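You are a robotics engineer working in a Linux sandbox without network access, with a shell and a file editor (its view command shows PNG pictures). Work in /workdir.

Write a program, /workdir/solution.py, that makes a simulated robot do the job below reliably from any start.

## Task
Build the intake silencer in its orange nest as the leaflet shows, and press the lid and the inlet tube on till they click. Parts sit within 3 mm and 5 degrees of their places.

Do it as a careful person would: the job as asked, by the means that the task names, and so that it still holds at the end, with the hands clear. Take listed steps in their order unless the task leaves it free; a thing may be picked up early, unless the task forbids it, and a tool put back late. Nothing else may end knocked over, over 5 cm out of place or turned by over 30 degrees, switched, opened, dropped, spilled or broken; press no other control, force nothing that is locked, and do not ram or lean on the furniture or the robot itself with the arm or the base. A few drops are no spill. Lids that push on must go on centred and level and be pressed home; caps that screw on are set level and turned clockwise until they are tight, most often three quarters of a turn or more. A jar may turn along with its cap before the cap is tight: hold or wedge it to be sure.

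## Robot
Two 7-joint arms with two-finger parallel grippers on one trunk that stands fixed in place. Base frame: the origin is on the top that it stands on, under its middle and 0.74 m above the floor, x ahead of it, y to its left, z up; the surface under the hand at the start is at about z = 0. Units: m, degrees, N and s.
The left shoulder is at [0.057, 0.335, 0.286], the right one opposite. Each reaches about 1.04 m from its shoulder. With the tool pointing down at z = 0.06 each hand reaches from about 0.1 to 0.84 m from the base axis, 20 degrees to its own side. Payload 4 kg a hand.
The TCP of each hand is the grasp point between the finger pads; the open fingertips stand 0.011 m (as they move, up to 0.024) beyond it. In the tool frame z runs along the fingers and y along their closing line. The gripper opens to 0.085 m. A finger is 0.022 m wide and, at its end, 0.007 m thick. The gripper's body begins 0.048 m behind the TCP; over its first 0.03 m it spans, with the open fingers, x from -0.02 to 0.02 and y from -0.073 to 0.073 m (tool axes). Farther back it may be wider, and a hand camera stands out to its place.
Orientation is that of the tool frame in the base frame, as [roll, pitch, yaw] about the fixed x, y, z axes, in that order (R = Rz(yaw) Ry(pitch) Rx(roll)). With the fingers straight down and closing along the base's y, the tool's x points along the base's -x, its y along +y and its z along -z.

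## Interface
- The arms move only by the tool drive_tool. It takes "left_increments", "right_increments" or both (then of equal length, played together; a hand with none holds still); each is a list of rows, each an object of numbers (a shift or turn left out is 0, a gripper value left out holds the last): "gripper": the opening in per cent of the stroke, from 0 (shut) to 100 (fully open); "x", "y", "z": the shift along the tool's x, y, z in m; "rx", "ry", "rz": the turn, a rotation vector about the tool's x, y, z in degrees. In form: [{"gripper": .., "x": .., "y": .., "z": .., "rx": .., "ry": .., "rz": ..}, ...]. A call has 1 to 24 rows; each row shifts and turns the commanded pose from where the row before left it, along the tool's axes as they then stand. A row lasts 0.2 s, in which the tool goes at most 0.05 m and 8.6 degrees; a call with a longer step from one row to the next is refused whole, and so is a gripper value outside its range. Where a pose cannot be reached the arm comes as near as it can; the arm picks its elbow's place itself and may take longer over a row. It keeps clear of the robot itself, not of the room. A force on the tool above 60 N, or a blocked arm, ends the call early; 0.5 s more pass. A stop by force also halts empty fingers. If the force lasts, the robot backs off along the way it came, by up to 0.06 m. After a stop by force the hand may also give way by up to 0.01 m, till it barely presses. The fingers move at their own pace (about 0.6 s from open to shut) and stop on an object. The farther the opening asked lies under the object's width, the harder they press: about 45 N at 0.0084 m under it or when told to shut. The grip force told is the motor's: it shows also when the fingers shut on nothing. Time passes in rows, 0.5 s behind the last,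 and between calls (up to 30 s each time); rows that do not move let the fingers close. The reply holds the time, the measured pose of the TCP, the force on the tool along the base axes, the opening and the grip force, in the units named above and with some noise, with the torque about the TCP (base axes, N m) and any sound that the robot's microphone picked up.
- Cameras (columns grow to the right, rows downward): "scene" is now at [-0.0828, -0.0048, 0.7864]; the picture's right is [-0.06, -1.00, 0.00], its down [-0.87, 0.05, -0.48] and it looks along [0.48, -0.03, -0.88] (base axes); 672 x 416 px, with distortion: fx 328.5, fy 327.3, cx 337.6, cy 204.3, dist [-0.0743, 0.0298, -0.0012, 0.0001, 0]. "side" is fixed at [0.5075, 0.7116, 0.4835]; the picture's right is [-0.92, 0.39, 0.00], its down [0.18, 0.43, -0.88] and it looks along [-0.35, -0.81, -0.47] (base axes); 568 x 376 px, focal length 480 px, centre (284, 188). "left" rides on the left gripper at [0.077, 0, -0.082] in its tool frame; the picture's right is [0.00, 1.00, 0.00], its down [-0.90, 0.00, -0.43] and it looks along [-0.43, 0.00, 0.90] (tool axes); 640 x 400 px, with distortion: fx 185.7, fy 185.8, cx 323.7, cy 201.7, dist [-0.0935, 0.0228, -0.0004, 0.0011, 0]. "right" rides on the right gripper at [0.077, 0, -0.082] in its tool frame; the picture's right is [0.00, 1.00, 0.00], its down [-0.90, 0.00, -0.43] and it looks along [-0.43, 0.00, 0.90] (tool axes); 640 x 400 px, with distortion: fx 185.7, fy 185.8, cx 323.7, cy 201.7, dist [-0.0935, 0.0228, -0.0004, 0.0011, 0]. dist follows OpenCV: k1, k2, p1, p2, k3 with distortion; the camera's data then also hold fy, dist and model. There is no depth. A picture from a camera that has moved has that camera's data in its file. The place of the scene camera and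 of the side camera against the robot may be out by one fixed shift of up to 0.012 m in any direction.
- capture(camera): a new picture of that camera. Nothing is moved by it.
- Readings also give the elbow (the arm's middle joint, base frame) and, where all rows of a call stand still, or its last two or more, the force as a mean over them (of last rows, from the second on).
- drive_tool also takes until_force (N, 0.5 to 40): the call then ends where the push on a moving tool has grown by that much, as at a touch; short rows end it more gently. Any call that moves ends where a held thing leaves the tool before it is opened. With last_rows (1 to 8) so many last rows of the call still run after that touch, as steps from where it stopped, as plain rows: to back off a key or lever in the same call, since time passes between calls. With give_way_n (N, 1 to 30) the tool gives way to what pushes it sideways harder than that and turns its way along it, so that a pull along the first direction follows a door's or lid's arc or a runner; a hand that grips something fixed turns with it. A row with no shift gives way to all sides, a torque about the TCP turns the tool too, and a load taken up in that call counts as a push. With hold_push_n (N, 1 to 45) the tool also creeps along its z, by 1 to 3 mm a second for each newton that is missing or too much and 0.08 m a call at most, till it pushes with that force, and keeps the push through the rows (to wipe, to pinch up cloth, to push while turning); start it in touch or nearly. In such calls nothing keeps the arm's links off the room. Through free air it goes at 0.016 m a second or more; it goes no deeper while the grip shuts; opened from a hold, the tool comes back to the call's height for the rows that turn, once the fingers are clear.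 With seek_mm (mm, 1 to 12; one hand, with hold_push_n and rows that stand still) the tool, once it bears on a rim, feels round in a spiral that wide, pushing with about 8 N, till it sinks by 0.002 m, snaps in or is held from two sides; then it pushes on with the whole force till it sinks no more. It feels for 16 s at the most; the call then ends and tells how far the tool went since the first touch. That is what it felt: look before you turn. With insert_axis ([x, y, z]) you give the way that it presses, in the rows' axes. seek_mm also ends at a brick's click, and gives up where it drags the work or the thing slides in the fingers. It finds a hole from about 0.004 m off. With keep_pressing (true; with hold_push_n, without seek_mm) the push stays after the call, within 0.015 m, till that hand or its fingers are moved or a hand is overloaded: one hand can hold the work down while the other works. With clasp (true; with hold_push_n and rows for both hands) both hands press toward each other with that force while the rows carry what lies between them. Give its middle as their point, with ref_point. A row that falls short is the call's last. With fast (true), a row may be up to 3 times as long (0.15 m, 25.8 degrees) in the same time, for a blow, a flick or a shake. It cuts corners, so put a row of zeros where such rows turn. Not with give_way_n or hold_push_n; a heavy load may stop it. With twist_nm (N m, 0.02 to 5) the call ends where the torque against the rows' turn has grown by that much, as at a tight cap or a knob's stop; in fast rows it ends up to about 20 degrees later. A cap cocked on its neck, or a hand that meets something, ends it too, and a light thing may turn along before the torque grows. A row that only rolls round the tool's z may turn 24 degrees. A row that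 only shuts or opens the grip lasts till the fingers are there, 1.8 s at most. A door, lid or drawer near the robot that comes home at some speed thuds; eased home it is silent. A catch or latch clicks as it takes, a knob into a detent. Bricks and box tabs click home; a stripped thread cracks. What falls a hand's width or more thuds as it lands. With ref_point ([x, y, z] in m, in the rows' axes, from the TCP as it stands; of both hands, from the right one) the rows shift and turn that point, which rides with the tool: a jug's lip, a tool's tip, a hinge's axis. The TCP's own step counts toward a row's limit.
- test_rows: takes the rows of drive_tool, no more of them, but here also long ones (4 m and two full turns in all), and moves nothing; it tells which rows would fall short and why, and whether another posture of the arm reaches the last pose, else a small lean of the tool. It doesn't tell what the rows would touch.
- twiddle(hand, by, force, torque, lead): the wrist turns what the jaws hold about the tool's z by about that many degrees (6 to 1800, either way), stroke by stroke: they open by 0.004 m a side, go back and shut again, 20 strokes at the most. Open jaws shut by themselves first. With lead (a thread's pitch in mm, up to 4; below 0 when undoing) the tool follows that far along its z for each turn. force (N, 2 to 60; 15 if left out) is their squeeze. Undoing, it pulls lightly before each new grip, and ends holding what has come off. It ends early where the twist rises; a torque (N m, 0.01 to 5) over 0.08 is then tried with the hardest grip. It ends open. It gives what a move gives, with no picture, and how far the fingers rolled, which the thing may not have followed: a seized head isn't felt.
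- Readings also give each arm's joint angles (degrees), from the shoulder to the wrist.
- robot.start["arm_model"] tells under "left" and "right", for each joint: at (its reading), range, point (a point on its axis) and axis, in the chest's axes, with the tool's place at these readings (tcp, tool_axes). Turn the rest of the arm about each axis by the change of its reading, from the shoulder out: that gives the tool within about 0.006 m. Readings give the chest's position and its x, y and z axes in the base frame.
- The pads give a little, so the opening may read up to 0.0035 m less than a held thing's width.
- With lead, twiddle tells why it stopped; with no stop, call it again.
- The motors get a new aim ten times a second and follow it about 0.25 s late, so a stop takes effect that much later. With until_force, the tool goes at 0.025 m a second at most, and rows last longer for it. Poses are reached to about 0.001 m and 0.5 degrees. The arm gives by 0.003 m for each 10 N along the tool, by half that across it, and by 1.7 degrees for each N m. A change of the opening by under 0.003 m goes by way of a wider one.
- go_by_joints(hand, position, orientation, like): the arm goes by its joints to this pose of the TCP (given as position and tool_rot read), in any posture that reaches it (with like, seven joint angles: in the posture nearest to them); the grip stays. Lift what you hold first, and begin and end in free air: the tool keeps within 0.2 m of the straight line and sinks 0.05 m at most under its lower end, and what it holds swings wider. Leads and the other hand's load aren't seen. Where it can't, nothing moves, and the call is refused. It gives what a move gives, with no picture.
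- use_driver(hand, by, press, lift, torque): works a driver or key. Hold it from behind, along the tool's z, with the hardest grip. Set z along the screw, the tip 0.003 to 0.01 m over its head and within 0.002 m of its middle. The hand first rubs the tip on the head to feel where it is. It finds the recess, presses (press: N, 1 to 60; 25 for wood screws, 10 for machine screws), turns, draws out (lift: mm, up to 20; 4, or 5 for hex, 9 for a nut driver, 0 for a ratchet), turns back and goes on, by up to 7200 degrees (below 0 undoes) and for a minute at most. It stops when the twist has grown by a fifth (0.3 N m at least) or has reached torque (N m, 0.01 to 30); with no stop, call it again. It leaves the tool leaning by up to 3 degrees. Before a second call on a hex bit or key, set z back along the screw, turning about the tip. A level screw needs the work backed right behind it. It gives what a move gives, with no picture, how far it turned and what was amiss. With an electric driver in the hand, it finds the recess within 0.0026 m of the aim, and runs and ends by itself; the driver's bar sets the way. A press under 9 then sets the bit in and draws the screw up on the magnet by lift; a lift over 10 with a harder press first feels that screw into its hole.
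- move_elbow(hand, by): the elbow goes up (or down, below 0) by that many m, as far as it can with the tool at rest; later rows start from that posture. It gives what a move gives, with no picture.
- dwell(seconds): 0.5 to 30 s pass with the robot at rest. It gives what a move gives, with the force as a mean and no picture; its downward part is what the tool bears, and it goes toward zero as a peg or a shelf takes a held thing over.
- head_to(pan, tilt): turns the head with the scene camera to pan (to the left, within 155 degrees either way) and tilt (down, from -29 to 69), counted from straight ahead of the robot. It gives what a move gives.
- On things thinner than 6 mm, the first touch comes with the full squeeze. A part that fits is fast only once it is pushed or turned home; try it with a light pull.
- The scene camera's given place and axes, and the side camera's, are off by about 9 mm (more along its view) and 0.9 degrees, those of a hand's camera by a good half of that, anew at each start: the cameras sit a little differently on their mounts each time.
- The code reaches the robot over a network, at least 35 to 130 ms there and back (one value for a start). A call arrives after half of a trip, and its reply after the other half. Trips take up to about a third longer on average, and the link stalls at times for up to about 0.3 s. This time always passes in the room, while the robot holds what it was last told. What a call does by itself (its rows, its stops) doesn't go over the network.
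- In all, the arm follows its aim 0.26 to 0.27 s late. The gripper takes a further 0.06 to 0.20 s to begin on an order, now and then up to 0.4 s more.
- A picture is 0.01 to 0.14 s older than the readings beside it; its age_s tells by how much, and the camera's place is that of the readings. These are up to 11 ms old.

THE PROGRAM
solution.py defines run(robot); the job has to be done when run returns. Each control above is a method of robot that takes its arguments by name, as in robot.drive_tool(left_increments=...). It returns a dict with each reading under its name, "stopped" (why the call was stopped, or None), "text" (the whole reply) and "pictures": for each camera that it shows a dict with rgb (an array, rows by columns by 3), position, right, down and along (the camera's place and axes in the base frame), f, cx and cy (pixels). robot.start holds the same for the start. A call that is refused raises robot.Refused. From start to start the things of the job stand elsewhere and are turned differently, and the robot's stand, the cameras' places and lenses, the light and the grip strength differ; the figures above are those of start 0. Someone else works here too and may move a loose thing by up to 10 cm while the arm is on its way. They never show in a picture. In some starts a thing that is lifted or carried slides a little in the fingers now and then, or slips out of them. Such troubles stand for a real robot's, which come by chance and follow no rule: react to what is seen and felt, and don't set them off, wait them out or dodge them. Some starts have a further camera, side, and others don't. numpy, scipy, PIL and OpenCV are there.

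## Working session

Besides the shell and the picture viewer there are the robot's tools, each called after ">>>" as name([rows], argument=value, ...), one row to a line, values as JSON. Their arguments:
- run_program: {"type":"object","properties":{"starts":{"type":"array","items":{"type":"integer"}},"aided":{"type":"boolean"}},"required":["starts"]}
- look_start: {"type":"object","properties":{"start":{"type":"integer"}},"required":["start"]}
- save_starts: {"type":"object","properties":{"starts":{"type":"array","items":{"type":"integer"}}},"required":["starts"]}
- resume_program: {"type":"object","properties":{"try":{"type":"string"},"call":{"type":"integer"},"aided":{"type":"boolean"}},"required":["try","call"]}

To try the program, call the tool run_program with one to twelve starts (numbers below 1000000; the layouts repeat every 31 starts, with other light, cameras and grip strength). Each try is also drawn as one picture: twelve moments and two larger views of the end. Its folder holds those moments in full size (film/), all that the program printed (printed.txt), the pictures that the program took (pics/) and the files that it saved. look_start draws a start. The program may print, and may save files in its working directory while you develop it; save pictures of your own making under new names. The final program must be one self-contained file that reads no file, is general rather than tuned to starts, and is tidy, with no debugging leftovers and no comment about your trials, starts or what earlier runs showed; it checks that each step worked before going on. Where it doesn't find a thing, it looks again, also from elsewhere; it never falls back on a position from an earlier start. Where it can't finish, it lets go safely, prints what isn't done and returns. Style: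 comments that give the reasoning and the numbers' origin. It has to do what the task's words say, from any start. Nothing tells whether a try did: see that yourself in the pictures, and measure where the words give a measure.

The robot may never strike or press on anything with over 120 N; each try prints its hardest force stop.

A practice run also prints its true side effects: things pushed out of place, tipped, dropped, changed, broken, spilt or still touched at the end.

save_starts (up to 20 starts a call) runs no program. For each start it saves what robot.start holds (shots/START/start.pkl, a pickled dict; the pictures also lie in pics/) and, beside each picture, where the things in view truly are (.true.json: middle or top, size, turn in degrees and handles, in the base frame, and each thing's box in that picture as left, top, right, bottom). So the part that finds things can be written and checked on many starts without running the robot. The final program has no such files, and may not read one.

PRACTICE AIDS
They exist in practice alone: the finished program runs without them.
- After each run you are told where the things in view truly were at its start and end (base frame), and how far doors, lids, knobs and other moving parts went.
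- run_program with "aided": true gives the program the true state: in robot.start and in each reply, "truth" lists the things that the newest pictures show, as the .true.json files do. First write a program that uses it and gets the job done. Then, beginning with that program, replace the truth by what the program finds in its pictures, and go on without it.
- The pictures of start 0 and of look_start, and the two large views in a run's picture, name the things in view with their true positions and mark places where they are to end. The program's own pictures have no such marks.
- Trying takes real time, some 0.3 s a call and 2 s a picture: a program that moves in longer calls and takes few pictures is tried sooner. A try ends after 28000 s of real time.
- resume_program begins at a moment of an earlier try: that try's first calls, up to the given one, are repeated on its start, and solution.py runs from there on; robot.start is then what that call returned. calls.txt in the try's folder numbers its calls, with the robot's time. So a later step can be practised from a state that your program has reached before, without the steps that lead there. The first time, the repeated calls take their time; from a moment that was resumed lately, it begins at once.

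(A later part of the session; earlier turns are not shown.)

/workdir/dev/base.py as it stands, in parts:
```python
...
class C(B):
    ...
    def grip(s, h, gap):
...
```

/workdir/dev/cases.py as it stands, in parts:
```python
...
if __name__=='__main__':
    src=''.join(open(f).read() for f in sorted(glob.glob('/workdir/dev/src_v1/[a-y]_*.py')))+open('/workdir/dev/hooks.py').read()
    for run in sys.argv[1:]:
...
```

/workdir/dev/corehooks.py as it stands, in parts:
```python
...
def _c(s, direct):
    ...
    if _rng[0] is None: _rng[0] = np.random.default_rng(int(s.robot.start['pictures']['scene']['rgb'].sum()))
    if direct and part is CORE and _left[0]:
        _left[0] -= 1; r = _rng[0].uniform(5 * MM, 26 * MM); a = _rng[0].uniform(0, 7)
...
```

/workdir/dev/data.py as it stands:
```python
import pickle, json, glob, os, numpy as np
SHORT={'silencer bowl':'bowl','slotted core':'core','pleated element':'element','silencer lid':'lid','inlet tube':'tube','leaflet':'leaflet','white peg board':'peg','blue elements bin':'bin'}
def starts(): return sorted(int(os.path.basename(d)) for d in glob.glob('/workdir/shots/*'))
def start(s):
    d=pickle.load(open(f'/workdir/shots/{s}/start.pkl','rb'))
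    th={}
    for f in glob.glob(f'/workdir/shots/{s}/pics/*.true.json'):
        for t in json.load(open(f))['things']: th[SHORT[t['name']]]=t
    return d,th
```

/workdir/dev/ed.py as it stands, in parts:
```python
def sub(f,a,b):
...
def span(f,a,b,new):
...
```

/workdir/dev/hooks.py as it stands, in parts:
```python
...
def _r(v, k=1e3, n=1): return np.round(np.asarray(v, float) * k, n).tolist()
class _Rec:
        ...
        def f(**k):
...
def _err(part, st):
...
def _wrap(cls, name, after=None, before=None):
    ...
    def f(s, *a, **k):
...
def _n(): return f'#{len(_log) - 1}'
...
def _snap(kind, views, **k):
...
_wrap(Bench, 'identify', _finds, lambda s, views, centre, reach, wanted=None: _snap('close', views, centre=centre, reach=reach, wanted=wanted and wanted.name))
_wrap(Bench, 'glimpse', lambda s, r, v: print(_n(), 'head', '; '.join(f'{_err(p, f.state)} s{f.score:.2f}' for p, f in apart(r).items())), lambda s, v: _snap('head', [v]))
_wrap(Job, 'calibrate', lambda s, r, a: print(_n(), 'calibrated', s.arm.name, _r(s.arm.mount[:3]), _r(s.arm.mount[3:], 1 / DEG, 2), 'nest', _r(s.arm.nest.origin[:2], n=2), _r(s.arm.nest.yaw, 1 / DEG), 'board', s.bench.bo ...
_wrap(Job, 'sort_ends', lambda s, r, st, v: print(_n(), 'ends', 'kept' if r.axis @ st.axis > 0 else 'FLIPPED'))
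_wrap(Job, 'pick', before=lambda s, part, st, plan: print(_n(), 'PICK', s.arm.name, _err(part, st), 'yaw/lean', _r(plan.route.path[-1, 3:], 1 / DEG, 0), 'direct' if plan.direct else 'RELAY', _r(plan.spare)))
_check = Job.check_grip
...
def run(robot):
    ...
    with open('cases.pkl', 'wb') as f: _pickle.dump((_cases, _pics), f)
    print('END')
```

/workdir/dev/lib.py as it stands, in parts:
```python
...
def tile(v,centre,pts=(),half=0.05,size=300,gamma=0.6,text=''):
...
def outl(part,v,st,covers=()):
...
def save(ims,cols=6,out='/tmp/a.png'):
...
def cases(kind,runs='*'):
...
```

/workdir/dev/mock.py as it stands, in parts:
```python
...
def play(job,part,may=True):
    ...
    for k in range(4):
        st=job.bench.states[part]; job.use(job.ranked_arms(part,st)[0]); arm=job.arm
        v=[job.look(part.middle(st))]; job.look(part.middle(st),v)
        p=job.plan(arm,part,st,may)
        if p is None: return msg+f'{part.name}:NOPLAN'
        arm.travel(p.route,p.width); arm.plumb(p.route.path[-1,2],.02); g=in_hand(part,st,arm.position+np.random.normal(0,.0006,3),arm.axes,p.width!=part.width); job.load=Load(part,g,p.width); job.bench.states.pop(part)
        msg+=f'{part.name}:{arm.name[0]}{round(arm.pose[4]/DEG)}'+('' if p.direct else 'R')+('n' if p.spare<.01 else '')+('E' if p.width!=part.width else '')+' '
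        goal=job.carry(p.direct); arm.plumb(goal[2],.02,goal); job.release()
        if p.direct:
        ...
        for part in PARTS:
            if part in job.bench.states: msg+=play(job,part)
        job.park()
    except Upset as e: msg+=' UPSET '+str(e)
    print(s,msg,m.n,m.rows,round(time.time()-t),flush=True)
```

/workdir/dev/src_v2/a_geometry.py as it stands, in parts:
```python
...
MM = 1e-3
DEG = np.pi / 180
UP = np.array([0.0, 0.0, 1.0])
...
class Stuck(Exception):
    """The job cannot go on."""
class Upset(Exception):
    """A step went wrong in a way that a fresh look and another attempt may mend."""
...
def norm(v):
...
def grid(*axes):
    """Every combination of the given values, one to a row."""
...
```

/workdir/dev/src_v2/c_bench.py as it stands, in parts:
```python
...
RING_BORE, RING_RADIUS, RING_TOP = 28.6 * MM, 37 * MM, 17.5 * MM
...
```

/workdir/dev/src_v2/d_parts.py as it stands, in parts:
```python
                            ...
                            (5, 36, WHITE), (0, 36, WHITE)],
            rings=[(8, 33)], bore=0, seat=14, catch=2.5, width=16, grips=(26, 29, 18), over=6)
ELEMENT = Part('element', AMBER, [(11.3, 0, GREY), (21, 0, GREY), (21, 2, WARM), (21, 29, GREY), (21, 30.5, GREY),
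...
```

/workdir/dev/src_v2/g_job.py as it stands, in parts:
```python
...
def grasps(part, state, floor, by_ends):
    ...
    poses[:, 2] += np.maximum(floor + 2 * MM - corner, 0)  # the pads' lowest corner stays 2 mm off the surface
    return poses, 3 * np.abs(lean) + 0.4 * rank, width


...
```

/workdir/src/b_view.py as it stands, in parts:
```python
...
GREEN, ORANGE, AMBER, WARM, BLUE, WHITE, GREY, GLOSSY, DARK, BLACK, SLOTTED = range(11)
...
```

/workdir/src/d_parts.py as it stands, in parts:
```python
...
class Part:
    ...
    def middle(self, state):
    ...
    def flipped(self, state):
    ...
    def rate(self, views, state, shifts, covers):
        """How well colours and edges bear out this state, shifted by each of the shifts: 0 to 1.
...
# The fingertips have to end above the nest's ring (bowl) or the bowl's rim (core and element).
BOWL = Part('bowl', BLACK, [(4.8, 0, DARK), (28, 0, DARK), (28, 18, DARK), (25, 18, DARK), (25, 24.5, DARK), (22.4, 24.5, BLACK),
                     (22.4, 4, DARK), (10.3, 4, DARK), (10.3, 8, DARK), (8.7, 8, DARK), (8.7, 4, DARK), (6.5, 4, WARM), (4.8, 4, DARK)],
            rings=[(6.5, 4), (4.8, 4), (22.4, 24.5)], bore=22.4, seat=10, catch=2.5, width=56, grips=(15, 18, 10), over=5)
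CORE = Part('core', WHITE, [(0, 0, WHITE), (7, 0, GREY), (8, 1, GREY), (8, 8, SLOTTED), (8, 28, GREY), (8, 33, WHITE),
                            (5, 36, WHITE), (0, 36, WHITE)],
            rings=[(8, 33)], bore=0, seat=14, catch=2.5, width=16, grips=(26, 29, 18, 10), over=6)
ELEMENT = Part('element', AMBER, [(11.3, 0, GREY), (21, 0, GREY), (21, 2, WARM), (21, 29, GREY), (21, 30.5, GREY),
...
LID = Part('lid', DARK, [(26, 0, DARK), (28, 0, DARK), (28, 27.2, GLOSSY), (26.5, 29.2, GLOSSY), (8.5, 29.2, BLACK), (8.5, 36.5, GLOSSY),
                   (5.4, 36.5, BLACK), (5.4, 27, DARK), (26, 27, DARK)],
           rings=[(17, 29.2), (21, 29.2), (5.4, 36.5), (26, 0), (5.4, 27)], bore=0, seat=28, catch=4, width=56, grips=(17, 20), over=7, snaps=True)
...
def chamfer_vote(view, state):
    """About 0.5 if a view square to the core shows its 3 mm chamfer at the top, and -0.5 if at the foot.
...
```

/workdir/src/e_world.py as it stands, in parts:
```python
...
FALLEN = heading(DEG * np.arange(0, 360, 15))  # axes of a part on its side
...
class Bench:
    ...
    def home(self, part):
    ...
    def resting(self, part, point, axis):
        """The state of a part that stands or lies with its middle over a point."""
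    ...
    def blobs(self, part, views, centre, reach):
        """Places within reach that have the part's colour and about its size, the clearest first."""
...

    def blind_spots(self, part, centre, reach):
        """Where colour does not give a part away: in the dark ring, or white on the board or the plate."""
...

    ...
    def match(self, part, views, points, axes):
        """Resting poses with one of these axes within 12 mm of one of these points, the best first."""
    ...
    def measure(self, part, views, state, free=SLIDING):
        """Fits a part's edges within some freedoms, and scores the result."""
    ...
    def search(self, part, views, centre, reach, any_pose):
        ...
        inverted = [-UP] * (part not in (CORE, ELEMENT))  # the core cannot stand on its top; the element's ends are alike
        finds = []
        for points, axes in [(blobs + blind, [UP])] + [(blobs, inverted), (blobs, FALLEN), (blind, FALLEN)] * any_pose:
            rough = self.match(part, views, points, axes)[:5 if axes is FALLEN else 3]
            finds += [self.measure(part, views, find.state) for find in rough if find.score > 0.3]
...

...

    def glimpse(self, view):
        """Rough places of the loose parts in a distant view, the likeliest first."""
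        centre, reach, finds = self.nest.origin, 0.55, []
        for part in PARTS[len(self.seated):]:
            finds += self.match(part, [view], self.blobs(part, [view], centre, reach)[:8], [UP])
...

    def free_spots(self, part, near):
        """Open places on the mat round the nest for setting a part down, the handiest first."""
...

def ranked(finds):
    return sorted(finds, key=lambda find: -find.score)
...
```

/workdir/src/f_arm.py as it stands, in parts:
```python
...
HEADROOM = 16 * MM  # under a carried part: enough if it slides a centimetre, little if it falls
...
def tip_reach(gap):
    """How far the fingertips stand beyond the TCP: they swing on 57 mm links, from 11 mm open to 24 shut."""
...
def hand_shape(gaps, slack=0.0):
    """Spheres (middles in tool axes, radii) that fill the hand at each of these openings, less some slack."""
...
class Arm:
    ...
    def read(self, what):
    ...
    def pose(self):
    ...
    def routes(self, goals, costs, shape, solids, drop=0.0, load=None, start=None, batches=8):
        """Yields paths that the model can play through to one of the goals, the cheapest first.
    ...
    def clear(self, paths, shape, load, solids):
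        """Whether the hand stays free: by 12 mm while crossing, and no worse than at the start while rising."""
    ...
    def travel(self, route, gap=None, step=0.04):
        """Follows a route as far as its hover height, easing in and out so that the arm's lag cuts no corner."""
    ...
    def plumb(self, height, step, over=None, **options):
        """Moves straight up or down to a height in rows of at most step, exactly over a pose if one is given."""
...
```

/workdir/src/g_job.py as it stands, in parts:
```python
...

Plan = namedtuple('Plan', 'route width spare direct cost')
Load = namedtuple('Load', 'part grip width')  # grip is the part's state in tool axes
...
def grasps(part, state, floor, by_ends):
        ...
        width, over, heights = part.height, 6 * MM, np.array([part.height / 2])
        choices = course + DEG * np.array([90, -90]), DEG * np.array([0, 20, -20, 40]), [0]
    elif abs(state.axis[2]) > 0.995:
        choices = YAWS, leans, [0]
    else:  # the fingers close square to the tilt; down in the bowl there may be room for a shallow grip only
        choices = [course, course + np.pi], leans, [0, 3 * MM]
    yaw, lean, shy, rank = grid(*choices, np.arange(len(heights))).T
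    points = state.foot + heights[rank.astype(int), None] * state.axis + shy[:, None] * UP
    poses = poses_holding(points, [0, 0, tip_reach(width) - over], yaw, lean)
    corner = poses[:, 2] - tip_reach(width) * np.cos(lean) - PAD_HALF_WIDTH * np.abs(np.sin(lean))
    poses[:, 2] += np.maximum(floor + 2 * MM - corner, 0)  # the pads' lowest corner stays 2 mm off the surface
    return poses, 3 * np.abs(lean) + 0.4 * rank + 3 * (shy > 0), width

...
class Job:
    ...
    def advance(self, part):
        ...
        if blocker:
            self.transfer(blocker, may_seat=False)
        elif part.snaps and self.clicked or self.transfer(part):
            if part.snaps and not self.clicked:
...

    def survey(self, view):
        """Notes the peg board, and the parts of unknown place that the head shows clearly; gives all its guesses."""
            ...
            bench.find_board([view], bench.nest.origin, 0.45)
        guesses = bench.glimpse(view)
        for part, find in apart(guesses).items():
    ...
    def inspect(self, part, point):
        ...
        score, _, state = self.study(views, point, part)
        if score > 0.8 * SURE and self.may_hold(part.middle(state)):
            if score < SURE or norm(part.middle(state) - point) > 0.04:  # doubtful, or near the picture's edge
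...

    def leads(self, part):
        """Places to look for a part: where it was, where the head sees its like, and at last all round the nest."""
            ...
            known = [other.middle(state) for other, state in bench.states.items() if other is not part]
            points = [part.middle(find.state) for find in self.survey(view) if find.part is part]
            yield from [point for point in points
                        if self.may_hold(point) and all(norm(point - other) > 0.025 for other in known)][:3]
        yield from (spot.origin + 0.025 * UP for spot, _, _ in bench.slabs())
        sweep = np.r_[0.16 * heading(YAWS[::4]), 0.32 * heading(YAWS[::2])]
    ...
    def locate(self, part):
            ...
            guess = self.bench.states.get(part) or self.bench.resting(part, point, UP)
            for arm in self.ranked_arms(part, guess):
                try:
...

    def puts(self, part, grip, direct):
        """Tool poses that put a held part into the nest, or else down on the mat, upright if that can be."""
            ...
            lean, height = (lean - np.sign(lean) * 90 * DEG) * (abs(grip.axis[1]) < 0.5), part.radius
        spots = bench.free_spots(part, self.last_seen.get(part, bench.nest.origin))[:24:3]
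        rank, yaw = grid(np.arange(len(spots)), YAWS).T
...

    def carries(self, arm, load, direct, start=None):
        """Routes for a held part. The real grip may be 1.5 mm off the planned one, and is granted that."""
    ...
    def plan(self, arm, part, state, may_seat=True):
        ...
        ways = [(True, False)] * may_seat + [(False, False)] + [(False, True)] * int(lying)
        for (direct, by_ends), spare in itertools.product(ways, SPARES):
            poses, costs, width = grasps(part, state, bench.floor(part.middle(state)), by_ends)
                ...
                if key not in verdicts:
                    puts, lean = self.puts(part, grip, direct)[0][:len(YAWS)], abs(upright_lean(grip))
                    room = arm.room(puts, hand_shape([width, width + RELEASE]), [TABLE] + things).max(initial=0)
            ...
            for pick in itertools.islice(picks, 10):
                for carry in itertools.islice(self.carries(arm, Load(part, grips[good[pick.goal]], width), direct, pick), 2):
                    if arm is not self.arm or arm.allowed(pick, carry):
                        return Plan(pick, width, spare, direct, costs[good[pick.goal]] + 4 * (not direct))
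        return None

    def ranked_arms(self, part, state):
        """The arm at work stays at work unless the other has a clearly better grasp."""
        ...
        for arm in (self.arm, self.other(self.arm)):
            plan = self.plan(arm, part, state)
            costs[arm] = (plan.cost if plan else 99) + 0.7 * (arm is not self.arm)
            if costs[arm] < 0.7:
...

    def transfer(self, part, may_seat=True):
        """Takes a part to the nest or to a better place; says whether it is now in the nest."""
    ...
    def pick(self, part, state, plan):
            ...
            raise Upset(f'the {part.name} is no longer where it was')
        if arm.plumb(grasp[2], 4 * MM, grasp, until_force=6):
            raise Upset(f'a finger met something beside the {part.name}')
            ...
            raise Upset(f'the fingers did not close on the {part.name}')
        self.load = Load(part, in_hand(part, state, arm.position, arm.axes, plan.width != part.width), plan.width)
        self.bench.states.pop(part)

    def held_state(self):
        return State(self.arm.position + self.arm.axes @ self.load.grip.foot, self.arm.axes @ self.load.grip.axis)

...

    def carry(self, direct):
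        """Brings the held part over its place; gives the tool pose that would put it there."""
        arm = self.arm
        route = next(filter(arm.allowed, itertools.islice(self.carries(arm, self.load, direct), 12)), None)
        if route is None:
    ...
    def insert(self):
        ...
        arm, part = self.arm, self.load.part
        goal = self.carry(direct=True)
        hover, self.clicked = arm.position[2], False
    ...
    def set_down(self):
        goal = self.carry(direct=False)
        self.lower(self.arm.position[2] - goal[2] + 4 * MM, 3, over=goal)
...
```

```bash
cd /workdir; sed -i "s/print('END')$/print(' ' * 2100 + '.')/" dev/hooks.py; grep -E 'bowl|trouble' runs/018_start90/printed.txt | cut -c1-200 | sed -n 1,12p; cat > /tmp/t.py <<'E'
exec(open('/workdir/dev/lib.py').read())
ims=[]
for c,b,vs in cases('close','018_start90'):
    t=c['truth']['bowl']; p=np.array(t['centre'])
    if t['tilt']>100 and norm((p-c['centre'])[:2])<0.15:
        st=b.resting(BOWL,p,-UP); f=b.measure(BOWL,vs,st); print(c['tag'],f.score,BOWL.rate(vs,st,np.zeros((1,3)),[]),b.blobs(BOWL,vs,c['centre'],.13))
        for v in vs: ims.append(tile(v,p,[],0.045,text=c['tag'])); ims.append(tile(v,p,[(outl(BOWL,v,f.state),(255,0,0))],0.045,text=c['tag']))
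for c,b,vs in cases('head','018_start90'):
    t=c['truth']['bowl']; p=np.array(t['centre'])
    if t['tilt']>100: ims.append(tile(vs[0],p,[],0.08,text=c['tag']))
save(ims[:18],6)
E
OMP_NUM_THREADS=1 python3 /tmp/t.py
```

```text
#7 head lid at [347.0, -445.0, 18.0] tilt 0 err [17.0, -13.0, -0.8] t0 s0.88; tube at [113.0, -221.0, 23.0] tilt 0 err [13.0, -5.0, 0.0] t0 s0.83; core at [431.0, -7.0, 18.0] tilt 0 err [25.0, -4.0, 0
#45 identify bowl [45.0, -118.0, 12.0] | tube at [99.0, -216.0, 23.0] tilt 0 err [-1.2, 0.5, 0.0] t0 s0.80; bowl at [53.0, -120.0, 12.0] tilt 0 err [-0.9, 0.5, -0.7] t0 s0.80
#46 PICK left bowl at [53.0, -120.0, 12.0] tilt 0 err [-0.9, 0.5, -0.7] t0 yaw/lean [90.0, 0.0] direct 20.0
trouble: stopped in row 18 (left hand): the held thing left the tool
#60 identify bowl [268.0, -101.0, 15.0] | bowl at [149.0, -111.0, 28.0] tilt 90 err [15.1, -6.6, 15.0] t180 s0.38
#63 head lid at [325.0, -440.0, 18.0] tilt 0 err [-4.7, -7.9, -0.8] t0 s0.88; tube at [91.0, -216.0, 23.0] tilt 0 err [-8.7, 0.1, 0.0] t0 s0.83; core at [409.0, -2.0, 18.0] tilt 0 err [3.3, 1.1, 0.0] 
#70 identify bowl [257.0, -96.0, 22.0] | bowl at [144.0, -112.0, 28.0] tilt 90 err [9.8, -7.8, 15.0] t180 s0.40
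#74 head lid at [315.0, -432.0, 18.0] tilt 0 err [-14.7, 0.1, -0.8] t0 s0.90; core at [401.0, 2.0, 18.0] tilt 0 err [-4.7, 5.1, 0.0] t0 s0.86; tube at [83.0, -212.0, 23.0] tilt 0 err [-16.7, 4.1, 0.0]
#76 head core at [411.0, -6.0, 18.0] tilt 0 err [5.3, -2.9, 0.0] t0 s0.88; lid at [329.0, -446.0, 18.0] tilt 0 err [-0.7, -13.9, -0.8] t0 s0.86; element at [217.0, 62.0, 15.0] tilt 0 err [-1.7, 0.1, -
#78 head lid at [321.0, -434.0, 18.0] tilt 0 err [-8.7, -1.9, -0.8] t0 s0.86; core at [405.0, 2.0, 18.0] tilt 0 err [-0.7, 5.1, 0.0] t0 s0.81; element at [209.0, 70.0, 15.0] tilt 0 err [-9.7, 8.1, -0.
#80 head lid at [323.0, -438.0, 18.0] tilt 0 err [-6.7, -5.9, -0.8] t0 s0.86; element at [215.0, 68.0, 15.0] tilt 0 err [-3.7, 6.1, -0.8] t0 s0.85; tube at [89.0, -216.0, 23.0] tilt 0 err [-10.7, 0.1,
#87 identify bowl [318.0, -296.0, 25.0] | lid at [332.0, -431.0, 18.0] tilt 0 err [1.8, 0.8, -0.8] t0 s0.62
018:90#60 0.7563142381242067 [0.71888752] [[ 0.1565 -0.1112  0.0147]]
018:90#70 0.6988893953278154 [0.61286157] [[ 0.15532962 -0.11394153  0.0147    ]]
018:90#118 0.7212473541216285 [0.68340002] []
018:90#125 0.6983788184282731 [0.55686839] [[ 0.14817439 -0.12405562  0.0147    ]]
```

View /tmp/a.png

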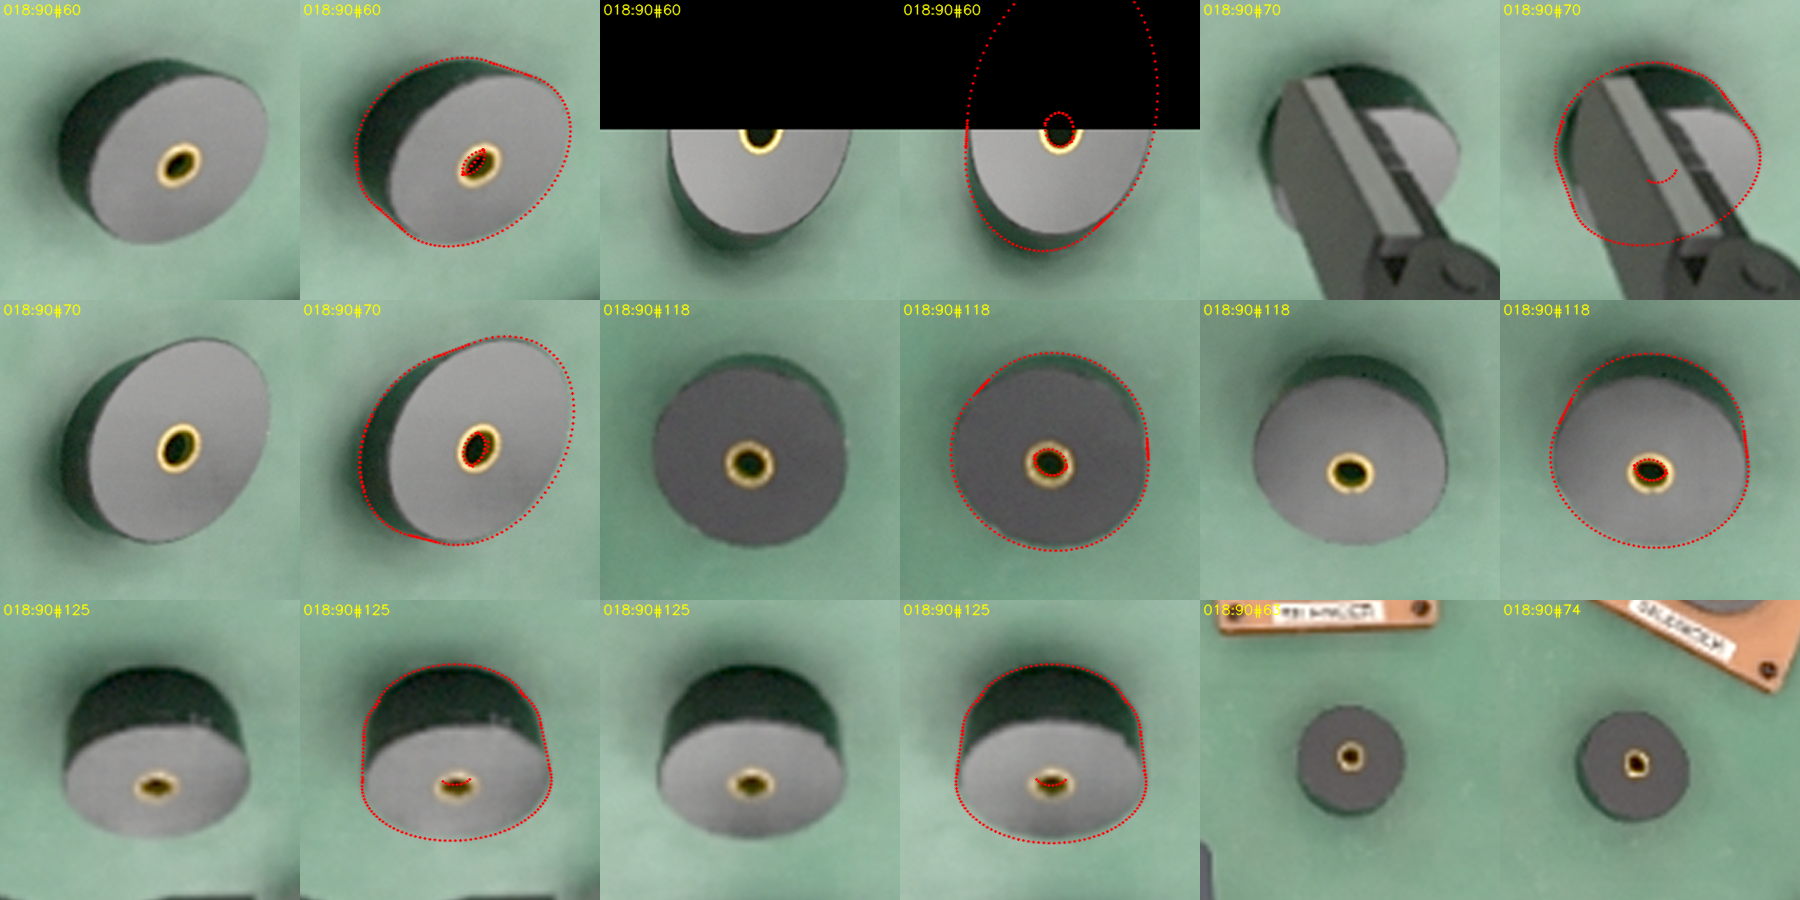

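```bash
cd /workdir; cp -r src dev/src_v3; cat > /tmp/e.py <<'E'
import sys; sys.path.insert(0,'/workdir/dev')
from ed import *
sub('d_parts.py',"grips=(26, 29, 18, 10)","grips=(26, 29, 18)")
sub('d_parts.py',"[(4.8, 0, DARK), (28, 0, DARK),","[(4.8, 0, WARM), (6.5, 0, DARK), (28, 0, DARK),")
sub('d_parts.py',"rings=[(6.5, 4), (4.8, 4), (22.4, 24.5)]","rings=[(6.5, 4), (4.8, 4), (22.4, 24.5), (6.5, 0)]")
sub('e_world.py',"""        finds = []
        for points, axes in [(blobs + blind, [UP])] + [(blobs, inverted), (blobs, FALLEN), (blind, FALLEN)] * any_pose:
""","""        fallen, finds = self.fallen_blobs(part, views, centre, reach) if any_pose else [], []
        for points, axes in [(blobs + blind, [UP])] + [(fallen, inverted), (fallen, FALLEN), (blind, FALLEN)] * any_pose:
""")
sub('e_world.py',"""    def blind_spots(""",'''    def fallen_blobs(self, part, views, centre, reach):
        """The same for a part in any pose. With its black inside turned away, the bowl has the lid's colour."""
        return [*self.blobs(LID if part is BOWL else part, views, centre, reach)[:5]]

    def blind_spots(''')
sub('e_world.py',"""    def glimpse(self, view):
        \"\"\"Rough places of the loose parts in a distant view, the likeliest first.\"\"\"
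        centre, reach, finds = self.nest.origin, 0.55, []
""","""    def glimpse(self, view, wanted):
        \"\"\"Rough places of the loose parts in a distant view, the likeliest first; the wanted one may have fallen.\"\"\"
        centre, reach, finds = self.nest.origin, 0.55, []
        if wanted:
            finds = self.match(wanted, [view], self.fallen_blobs(wanted, [view], centre, reach), [-UP, *FALLEN[::2]])
""")
sub('e_world.py',"""    def free_spots(""",'''    def traps(self, part, state):
        """Whether this is the core, fallen over inside the bowl, where the fingers have no room beside it."""
        inside = norm((part.middle(state) - self.nest.origin)[:2]) < BOWL.bore
        return part is CORE and self.seated == [BOWL] and inside and has_fallen(state)

    def free_spots(''')
sub('e_world.py',"""def ranked(finds):""",'''def has_fallen(state):
    return abs(state.axis[2]) < np.cos(15 * DEG)


def ranked(finds):''')

g='g_job.py'
sub(g,"Plan = namedtuple('Plan', 'route width spare direct cost')","""SEAT, REST, POUR = range(3)  # errands of a held part: into the nest, onto the mat, or tipped over above the mat

Plan = namedtuple('Plan', 'route width spare errand cost')""")
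sub(g,"DEG * np.array([0, 20, -20, 40]), [0]","DEG * np.array([0, 20, -20, 40])")
sub(g,"choices = YAWS, leans, [0]","choices = YAWS, leans")
span(g,"    else:  # the fingers close square to the tilt;","    poses = poses_holding(points, [0, 0, tip_reach(width) - over]","""    else:  # the fingers close square to the tilt
        choices = [course, course + np.pi], leans
    yaw, lean, rank = grid(*choices, np.arange(len(heights))).T
    points = state.foot + heights[rank.astype(int), None] * state.axis
""")
sub(g," + 0.4 * rank + 3 * (shy > 0), width"," + 0.4 * rank, width")
sub(g,"self.transfer(blocker, may_seat=False)","self.transfer(blocker, [REST])")
sub(g,"self.clicked or self.transfer(part):","self.clicked or self.transfer(part, [SEAT, REST]):")
sub(g,"def survey(self, view):","def survey(self, view, wanted=None):")
sub(g,"guesses = bench.glimpse(view)","guesses = bench.glimpse(view, wanted)")
span(g,"            points = [part.middle(find.state) for find in self.survey(view)","        yield from (spot.origin + 0.025","""            points = []
            for point in (part.middle(find.state) for find in self.survey(view, part) if find.part is part):
                if self.may_hold(point) and all(norm(point - other) > 0.025 for other in known + points):
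                    points.append(point)
            yield from points[:3]
""")
span(g,"        if score > 0.8 * SURE and self.may_hold(","    def leads(self, part):",'''        if score < 0.8 * SURE or not self.may_hold(part.middle(state)):
            return None
        if self.bench.traps(part, state):
            return state
        if score < SURE or norm(part.middle(state) - point) > 0.04:  # doubtful, or too near the picture's edge
            point = part.middle(state)
            views = self.look_twice(point, views[-1:])
            score, _, state = self.study(views, point, part)
        if score > SURE and has_fallen(state):  # only from the side does the outline show which end is which
            views = [self.look(part.middle(state), distance=0.14, square_to=state.axis)] + views
            score, _, state = self.study(views, point, part)
        if score < SURE or sum(norm(part.middle(state) - pose[:3]) < 0.025 for pose in self.failed_grasps) > 4:
            return None  # what five grasps have missed is something else: the nest's label can look like the core
        return self.sort_ends(state, views[:1]) if part is CORE and has_fallen(state) else state

    def sort_ends(self, state, views):
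        """Tells the top of a fallen core from its foot. It would go in either way up, so this must not be guessed."""
        while len(views) < 3 and abs(sum(chamfer_vote(view, state) for view in views)) < 0.5:
            views.append(self.look(CORE.middle(state), views[-1:], 0.14, square_to=state.axis))
        self.note(CORE, CORE.flipped(state) if sum(chamfer_vote(view, state) for view in views) < 0 else state)
        return self.bench.states[CORE]

''')
sub(g,"for arm in self.ranked_arms(part, guess):","for arm in self.ranked_arms(part, guess, [SEAT, REST]):")
span(g,"    def puts(self, part, grip, direct):","        spots = bench.free_spots(",'''    def puts(self, part, grip, errand):
        """Tool poses that end an errand, and their costs. On the mat a part is set upright if that can be."""
        lean, bench = upright_lean(grip), self.bench
        upright = abs(lean) < 50 * DEG  # the hand cannot lean farther over the table
        if errand == SEAT:
            yaw = YAWS if upright else YAWS[:0]
            return poses_holding(bench.home(part).foot, grip.foot, yaw, np.full(len(yaw), lean)), np.zeros(len(yaw))
        height = part.height / 2
        if errand == POUR:  # 30 degrees past level, and as low as the wrist, 48 mm in radius, may then go
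            lean, height = lean + 120 * DEG, 0.066
        elif not upright:  # the part goes on its side, for another grasp
            lean, height = (lean - np.sign(lean) * 90 * DEG) * (abs(grip.axis[1]) < 0.5), part.radius
''')
span(g,"    def carries(self, arm, load, direct","        for (direct, by_ends), spare in",'''    def carries(self, arm, load, errand, start=None):
        """Routes for a held part. The real grip may be 1.5 mm off the planned one, and is granted that."""
        bench, (part, grip, width) = self.bench, load
        top = max([RING_TOP] + [other.seat + other.height for other in bench.seated])
        drop = {SEAT: HEADROOM + top - part.seat, REST: HEADROOM + 4 * MM, POUR: 0.0}[errand]
        shape = hand_shape([width, width + RELEASE], 0.0 if start else 1.5 * MM)
        return arm.routes(*self.puts(part, grip, errand), shape, bench.things(skip=part), drop,
                          load_shape(part, grip), start, batches=4 if start else 8)

    def plan(self, arm, part, state, errands):
        """A grasp for the first of the errands that can be done, with the route to it."""
        bench = self.bench
        things = bench.things(skip=part)
        lying = abs(state.axis[2]) < 0.2
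        ways = [(errand, False) for errand in errands] + [(REST, True)] * int(lying)
''')
sub(g,"for (direct, by_ends), spare in","for (errand, by_ends), spare in")
sub(g,"self.puts(part, grip, direct)[0][:len(YAWS)]","self.puts(part, grip, errand)[0][:len(YAWS)]")
sub(g,"width), direct, pick), 2):","width), errand, pick), 2):")
sub(g,"Plan(pick, width, spare, direct, costs[good[pick.goal]] + 4 * (not direct))","Plan(pick, width, spare, errand, costs[good[pick.goal]] + 4 * (errand == REST))")
sub(g,"def ranked_arms(self, part, state):","def ranked_arms(self, part, state, errands):")
sub(g,"plan = self.plan(arm, part, state)\n","plan = self.plan(arm, part, state, errands)\n")
span(g,"    def transfer(self, part, may_seat=True):","        if arm.plumb(grasp[2], 4 * MM",'''    def transfer(self, part, errands):
        """Takes a part to the nest or to a better place; says whether it is now in the nest."""
        state = self.locate(part)
        if self.bench.traps(part, state):
            self.tip_out()
        elif self.pick(part, state, errands) == SEAT:
            self.insert()
            return True
        else:
            self.set_down()
        return False

    def tip_out(self):
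        """Lifts the bowl, pours the core onto the mat from 3 cm up, and seats the bowl again."""
        bench = self.bench
        bench.states.pop(CORE, None)
        self.use(self.ranked_arms(BOWL, bench.home(BOWL), [POUR])[0])
        self.pick(BOWL, bench.home(BOWL), [POUR])
        bench.seated.pop()
        self.last_seen[CORE] = np.r_[self.carry(POUR)[:2], CORE.radius]
        self.insert()
        self.confirm(BOWL)

    def pick(self, part, state, errands):
        """Grips a part for one of these errands, and gives that errand."""
        arm = self.arm
        plan = self.plan(arm, part, state, errands)
        if plan is None:
            self.use(self.other(arm))
            raise Upset(f'no grasp for the {part.name}')
        grasp = plan.route.path[-1]
        self.failed_grasps.append(grasp)  # struck off again once the part is in the fingers
        arm.travel(plan.route, plan.width + plan.spare)
        if part not in self.bench.seated:  # someone may have moved a loose part meanwhile
            find = self.bench.measure(part, [arm.picture()], state)
            if find.score < 0.7 * SURE or norm(part.middle(find.state) - part.middle(state)) > 3 * MM:
                raise Upset(f'the {part.name} is no longer where it was')
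''')
sub(g,"""plan.width != part.width), plan.width)
        self.bench.states.pop(part)
""","""plan.width != part.width), plan.width)
        self.bench.states.pop(part)
        self.failed_grasps.clear()
        return plan.errand
""")
sub(g,"def carry(self, direct):","def carry(self, errand):")
sub(g,"self.carries(arm, self.load, direct)","self.carries(arm, self.load, errand)")
sub(g,"self.carry(direct=True)","self.carry(SEAT)")
sub(g,"self.carry(direct=False)","self.carry(REST)")
E
python3 /tmp/e.py; grep -n "direct\b\|may_seat" src/*.py
python3 - <<'E'
import re
f='/workdir/dev/hooks.py'; s=open(f).read()
i=s.index("_wrap(Job, 'pick'"); j=s.index('\n',i)
s=s[:i]+"""_plan = Job.plan
def _p(s, arm, part, st, errands):
    plan = _plan(s, arm, part, st, errands)
    if plan and _sys._getframe(1).f_code.co_name == 'pick': print(_n(), 'PICK', s.arm.name, _err(part, st), 'yaw/lean', _r(plan.route.path[-1, 3:], 1 / DEG, 0), ['seat', 'REST', 'POUR'][plan.errand], _r(plan.spare))
    return plan
Job.plan = _p
def _guard(s, *a):
    if _time.process_time() > 900: raise Stuck('CPU GUARD')
_wrap(Job, 'inspect', before=_guard)"""+s[j:]
s=s.replace("lambda s, r, v: print(_n(), 'head'","lambda s, r, v, w: print(_n(), 'head'").replace("lambda s, v: _snap('head', [v])","lambda s, v, w: _snap('head', [v], wanted=w and w.name)")
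open(f,'w').write(s)
for f in ('corehooks','drophooks','testhooks'):
    f=f'/workdir/dev/{f}.py'; s=open(f).read(); s=s.replace('if direct and','if direct == SEAT and'); open(f,'w').write(s)
f='/workdir/dev/mock.py'; s=open(f).read()
s=s.replace("job.ranked_arms(part,st)","job.ranked_arms(part,st,[SEAT,REST])").replace("job.plan(arm,part,st,may)","job.plan(arm,part,st,[SEAT,REST] if may else [REST])").replace("job.carry(p.direct)","job.carry(p.errand)").replace("p.direct","(p.errand==SEAT)")
s=s.replace("            if part in job.bench.states: msg+=play(job,part)\n","""            if part in job.bench.states: msg+=play(job,part)
            if part is BOWL and os.environ.get('POUR'):
                st=job.bench.home(BOWL); job.use(job.ranked_arms(BOWL,st,[POUR])[0]); arm=job.arm; p=job.plan(arm,BOWL,st,[POUR])
                if p is None: msg+='POUR:NOPLAN'; break
                arm.travel(p.route,p.width); arm.plumb(p.route.path[-1,2],.02); job.load=Load(BOWL,in_hand(BOWL,st,arm.position+np.random.normal(0,.0006,3),arm.axes,False),p.width); job.bench.states.pop(BOWL); job.bench.seated.pop()
                msg+=f'POUR {arm.name} {np.round(arm.pose[3:]/DEG)} z{arm.pose[2]/MM:.1f} spare {p.spare}'; g=job.carry(POUR); msg+=f' -> {np.round(g[:3],3)} {np.round(g[3:]/DEG)}'; job.carry(SEAT); job.load=None; break
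""")
open(f,'w').write(s)
E
cd dev; export OMP_NUM_THREADS=1; (POUR=1 timeout 500 python3 mock.py $(seq 0 2 30) > /tmp/o0 2>&1 & POUR=1 timeout 500 python3 mock.py $(seq 1 2 30) > /tmp/o1 2>&1; wait); sort -n /tmp/o0 /tmp/o1 | sed 's/\[\[.*\]\]//' | cut -c1-200
```

```text
                   ~~~~~~~^^^^^^^^^^^^^^^^^^
                  ^^^^^^^^^^^^^^^^^^^^^^^^^^^^^^^^^^^^
                  ^^^^^^^^^^^^^^^^^^^^^^^^^^^^^^^^^^^^^^^^^^^^^^^^^^^^^^^^^^^^^^^^^^^^^^^^^^^^^^^^^
                  like=np.degrees(self.rest).tolist())
                  orientation=Rotation.from_matrix(axes[0]).as_euler('xyz', degrees=True).tolist(),
    arm.unwind()
    job.park()
    raise Upset(f'no way for the {arm.name} arm')
    self.go(goals, 15 * (0.38 - np.abs(goals[:, 1])) + 3 * np.abs(goals[:, 0] - 0.36), FULL_GAP)
    self.job.call('go_by_joints', hand=self.name, position=[*tcp[0, :2].tolist(), LEAFLET_TOP + 0.1],
    self.reading = getattr(self.robot, tool)(**arguments)
    ~~~~~~~^^^^^^^^^^^^^^^^^^^^^^^^^^^^^^^^^^^^^^^^^^^^^^^^^^^^^^^^^^^^^^^^^^^^^^^^^^^^^^^^^^^^^
    ~~~~~~~~^^
    ~~~~~~~~~~^^
    ~~~~~~~~~~~~~^^^^^^^^^^^^^^^^^^^^^^^^^^^^^^^^^^^^^^^^^^^^^^^^^^^^^^^^^^^^^^^^^^^^^^^^^^^^^^^^^^^^
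  File "/workdir/dev/mock.py", line 70, in <module>
  File "/workdir/src/f_arm.py", line 251, in unwind
  File "/workdir/src/g_job.py", line 132, in go
  File "/workdir/src/g_job.py", line 142, in park
  File "/workdir/src/g_job.py", line 145, in park
  File "/workdir/src/g_job.py", line 74, in call
  stop = self.job.call('drive_tool', **{f'{self.name}_increments': rows}, **options)
  stop = self.job.call('drive_tool', **{f'{self.name}_increments': rows}, **options)
/workdir/src/f_arm.py:198: UserWarning: Gimbal lock detected. Setting third angle to zero since it is not possible to uniquely determine all angles.
/workdir/src/f_arm.py:198: UserWarning: Gimbal lock detected. Setting third angle to zero since it is not possible to uniquely determine all angles.
0  [150, 60, -30, 150]  [-150, -60, 30, -150] bowl:r0 POUR right [-135.  -30.] z41.2 spare 0.02 -> [0.143 0.138 0.063] [-45.  90.] 32 389 9
AttributeError: 'Mock' object has no attribute 'go_by_joints'
During handling of the above exception, another exception occurred:
Traceback (most recent call last):
Traceback (most recent call last):
lib.Upset: no way for the right arm
trouble: no way for the right arm
1 bowl:r0 POUR right [-75. -30.] z41.2 spare 0.02 -> [0.216 0.132 0.064] [-75.  90.] 32 395 7
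2 bowl:l20 POUR left [ 90. -30.] z41.2 spare 0.02 -> [0.544 0.228 0.063] [105.  90.] 33 410 9
3 bowl:r0 POUR right [-135.  -30.] z41.2 spare 0.02 -> [0.345 0.199 0.063] [-90.  90.] 31 387 9
4 bowl:l0 POUR left [150. -30.] z41.2 spare 0.02 -> [0.252 0.232 0.063] [75. 90.] 32 414 11
5 bowl:r-10 POUR right [-135.  -30.] z41.2 spare 0.02 -> [0.181 0.241 0.064] [-60.  90.] 32 431 11
6 bowl:r0 POUR right [-150.  -30.] z41.2 spare 0.02 -> [0.394 0.031 0.064] [-90.  90.] 31 386 7
7 bowl:r0 POUR right [105. -30.] z41.2 spare 0.02 -> [0.629 0.175 0.063] [180.  90.] UPSET no way to carry the bowl 28 349 9
8  [150, 60, -30, 150]  [-150, -60, 30, -150] bowl:r-10 POUR right [-75. -30.] z41.2 spare 0.02 -> [ 0.055 -0.159  0.063] [45. 90.] 34 474 9
10 bowl:r0 POUR right [150. -30.] z41.2 spare 0.02 -> [ 0.198 -0.299  0.062] [75. 90.] 32 408 7
12 bowl:r0 POUR right [-165.  -30.] z41.2 spare 0.02 -> [0.277 0.01  0.063] [-45.  90.] 30 406 9
14 bowl:l0 POUR left [135. -30.] z41.2 spare 0.02 -> [0.177 0.16  0.063] [30. 90.] 33 426 8
16  [165, 75, -15, 165]  [-150, -60, 30, -150] bowl:r0 POUR right [-150.  -30.] z41.2 spare 0.02 -> [0.215 0.244 0.063] [-75.  90.] 32 389 7
18 bowl:r0 POUR right [-135.  -30.] z41.2 spare 0.02 -> [0.317 0.248 0.063] [-120.   90.] 32 385 8
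20 bowl:r0 POUR right [-120.  -30.] z41.2 spare 0.02 -> [0.291 0.141 0.063] [-75.  90.] 32 389 7
22 bowl:r0 POUR right [-105.  -30.] z41.2 spare 0.02 -> [0.251 0.139 0.063] [-75.  90.] 32 393 7
24  [150, 60, -30, 150]  [-150, -60, 30, -150] core:r0R bowl:l0 POUR left [ 60. -30.] z41.2 spare 0.02 -> [ 0.132 -0.196  0.063] [75. 90.] 41 484 11
26 bowl:r10 POUR right [-45. -30.] z41.2 spare 0.02 -> [0.309 0.194 0.063] [-90.  90.] 32 395 8
28 bowl:l0 POUR left [ 45. -30.] z41.2 spare 0.02 -> [ 0.271 -0.24   0.063] [105.  90.] 34 437 7
30 bowl:r0 POUR right [-150.  -30.] z41.2 spare 0.02 -> [ 0.258 -0.068  0.064] [-45.  90.] 30 402 6
```

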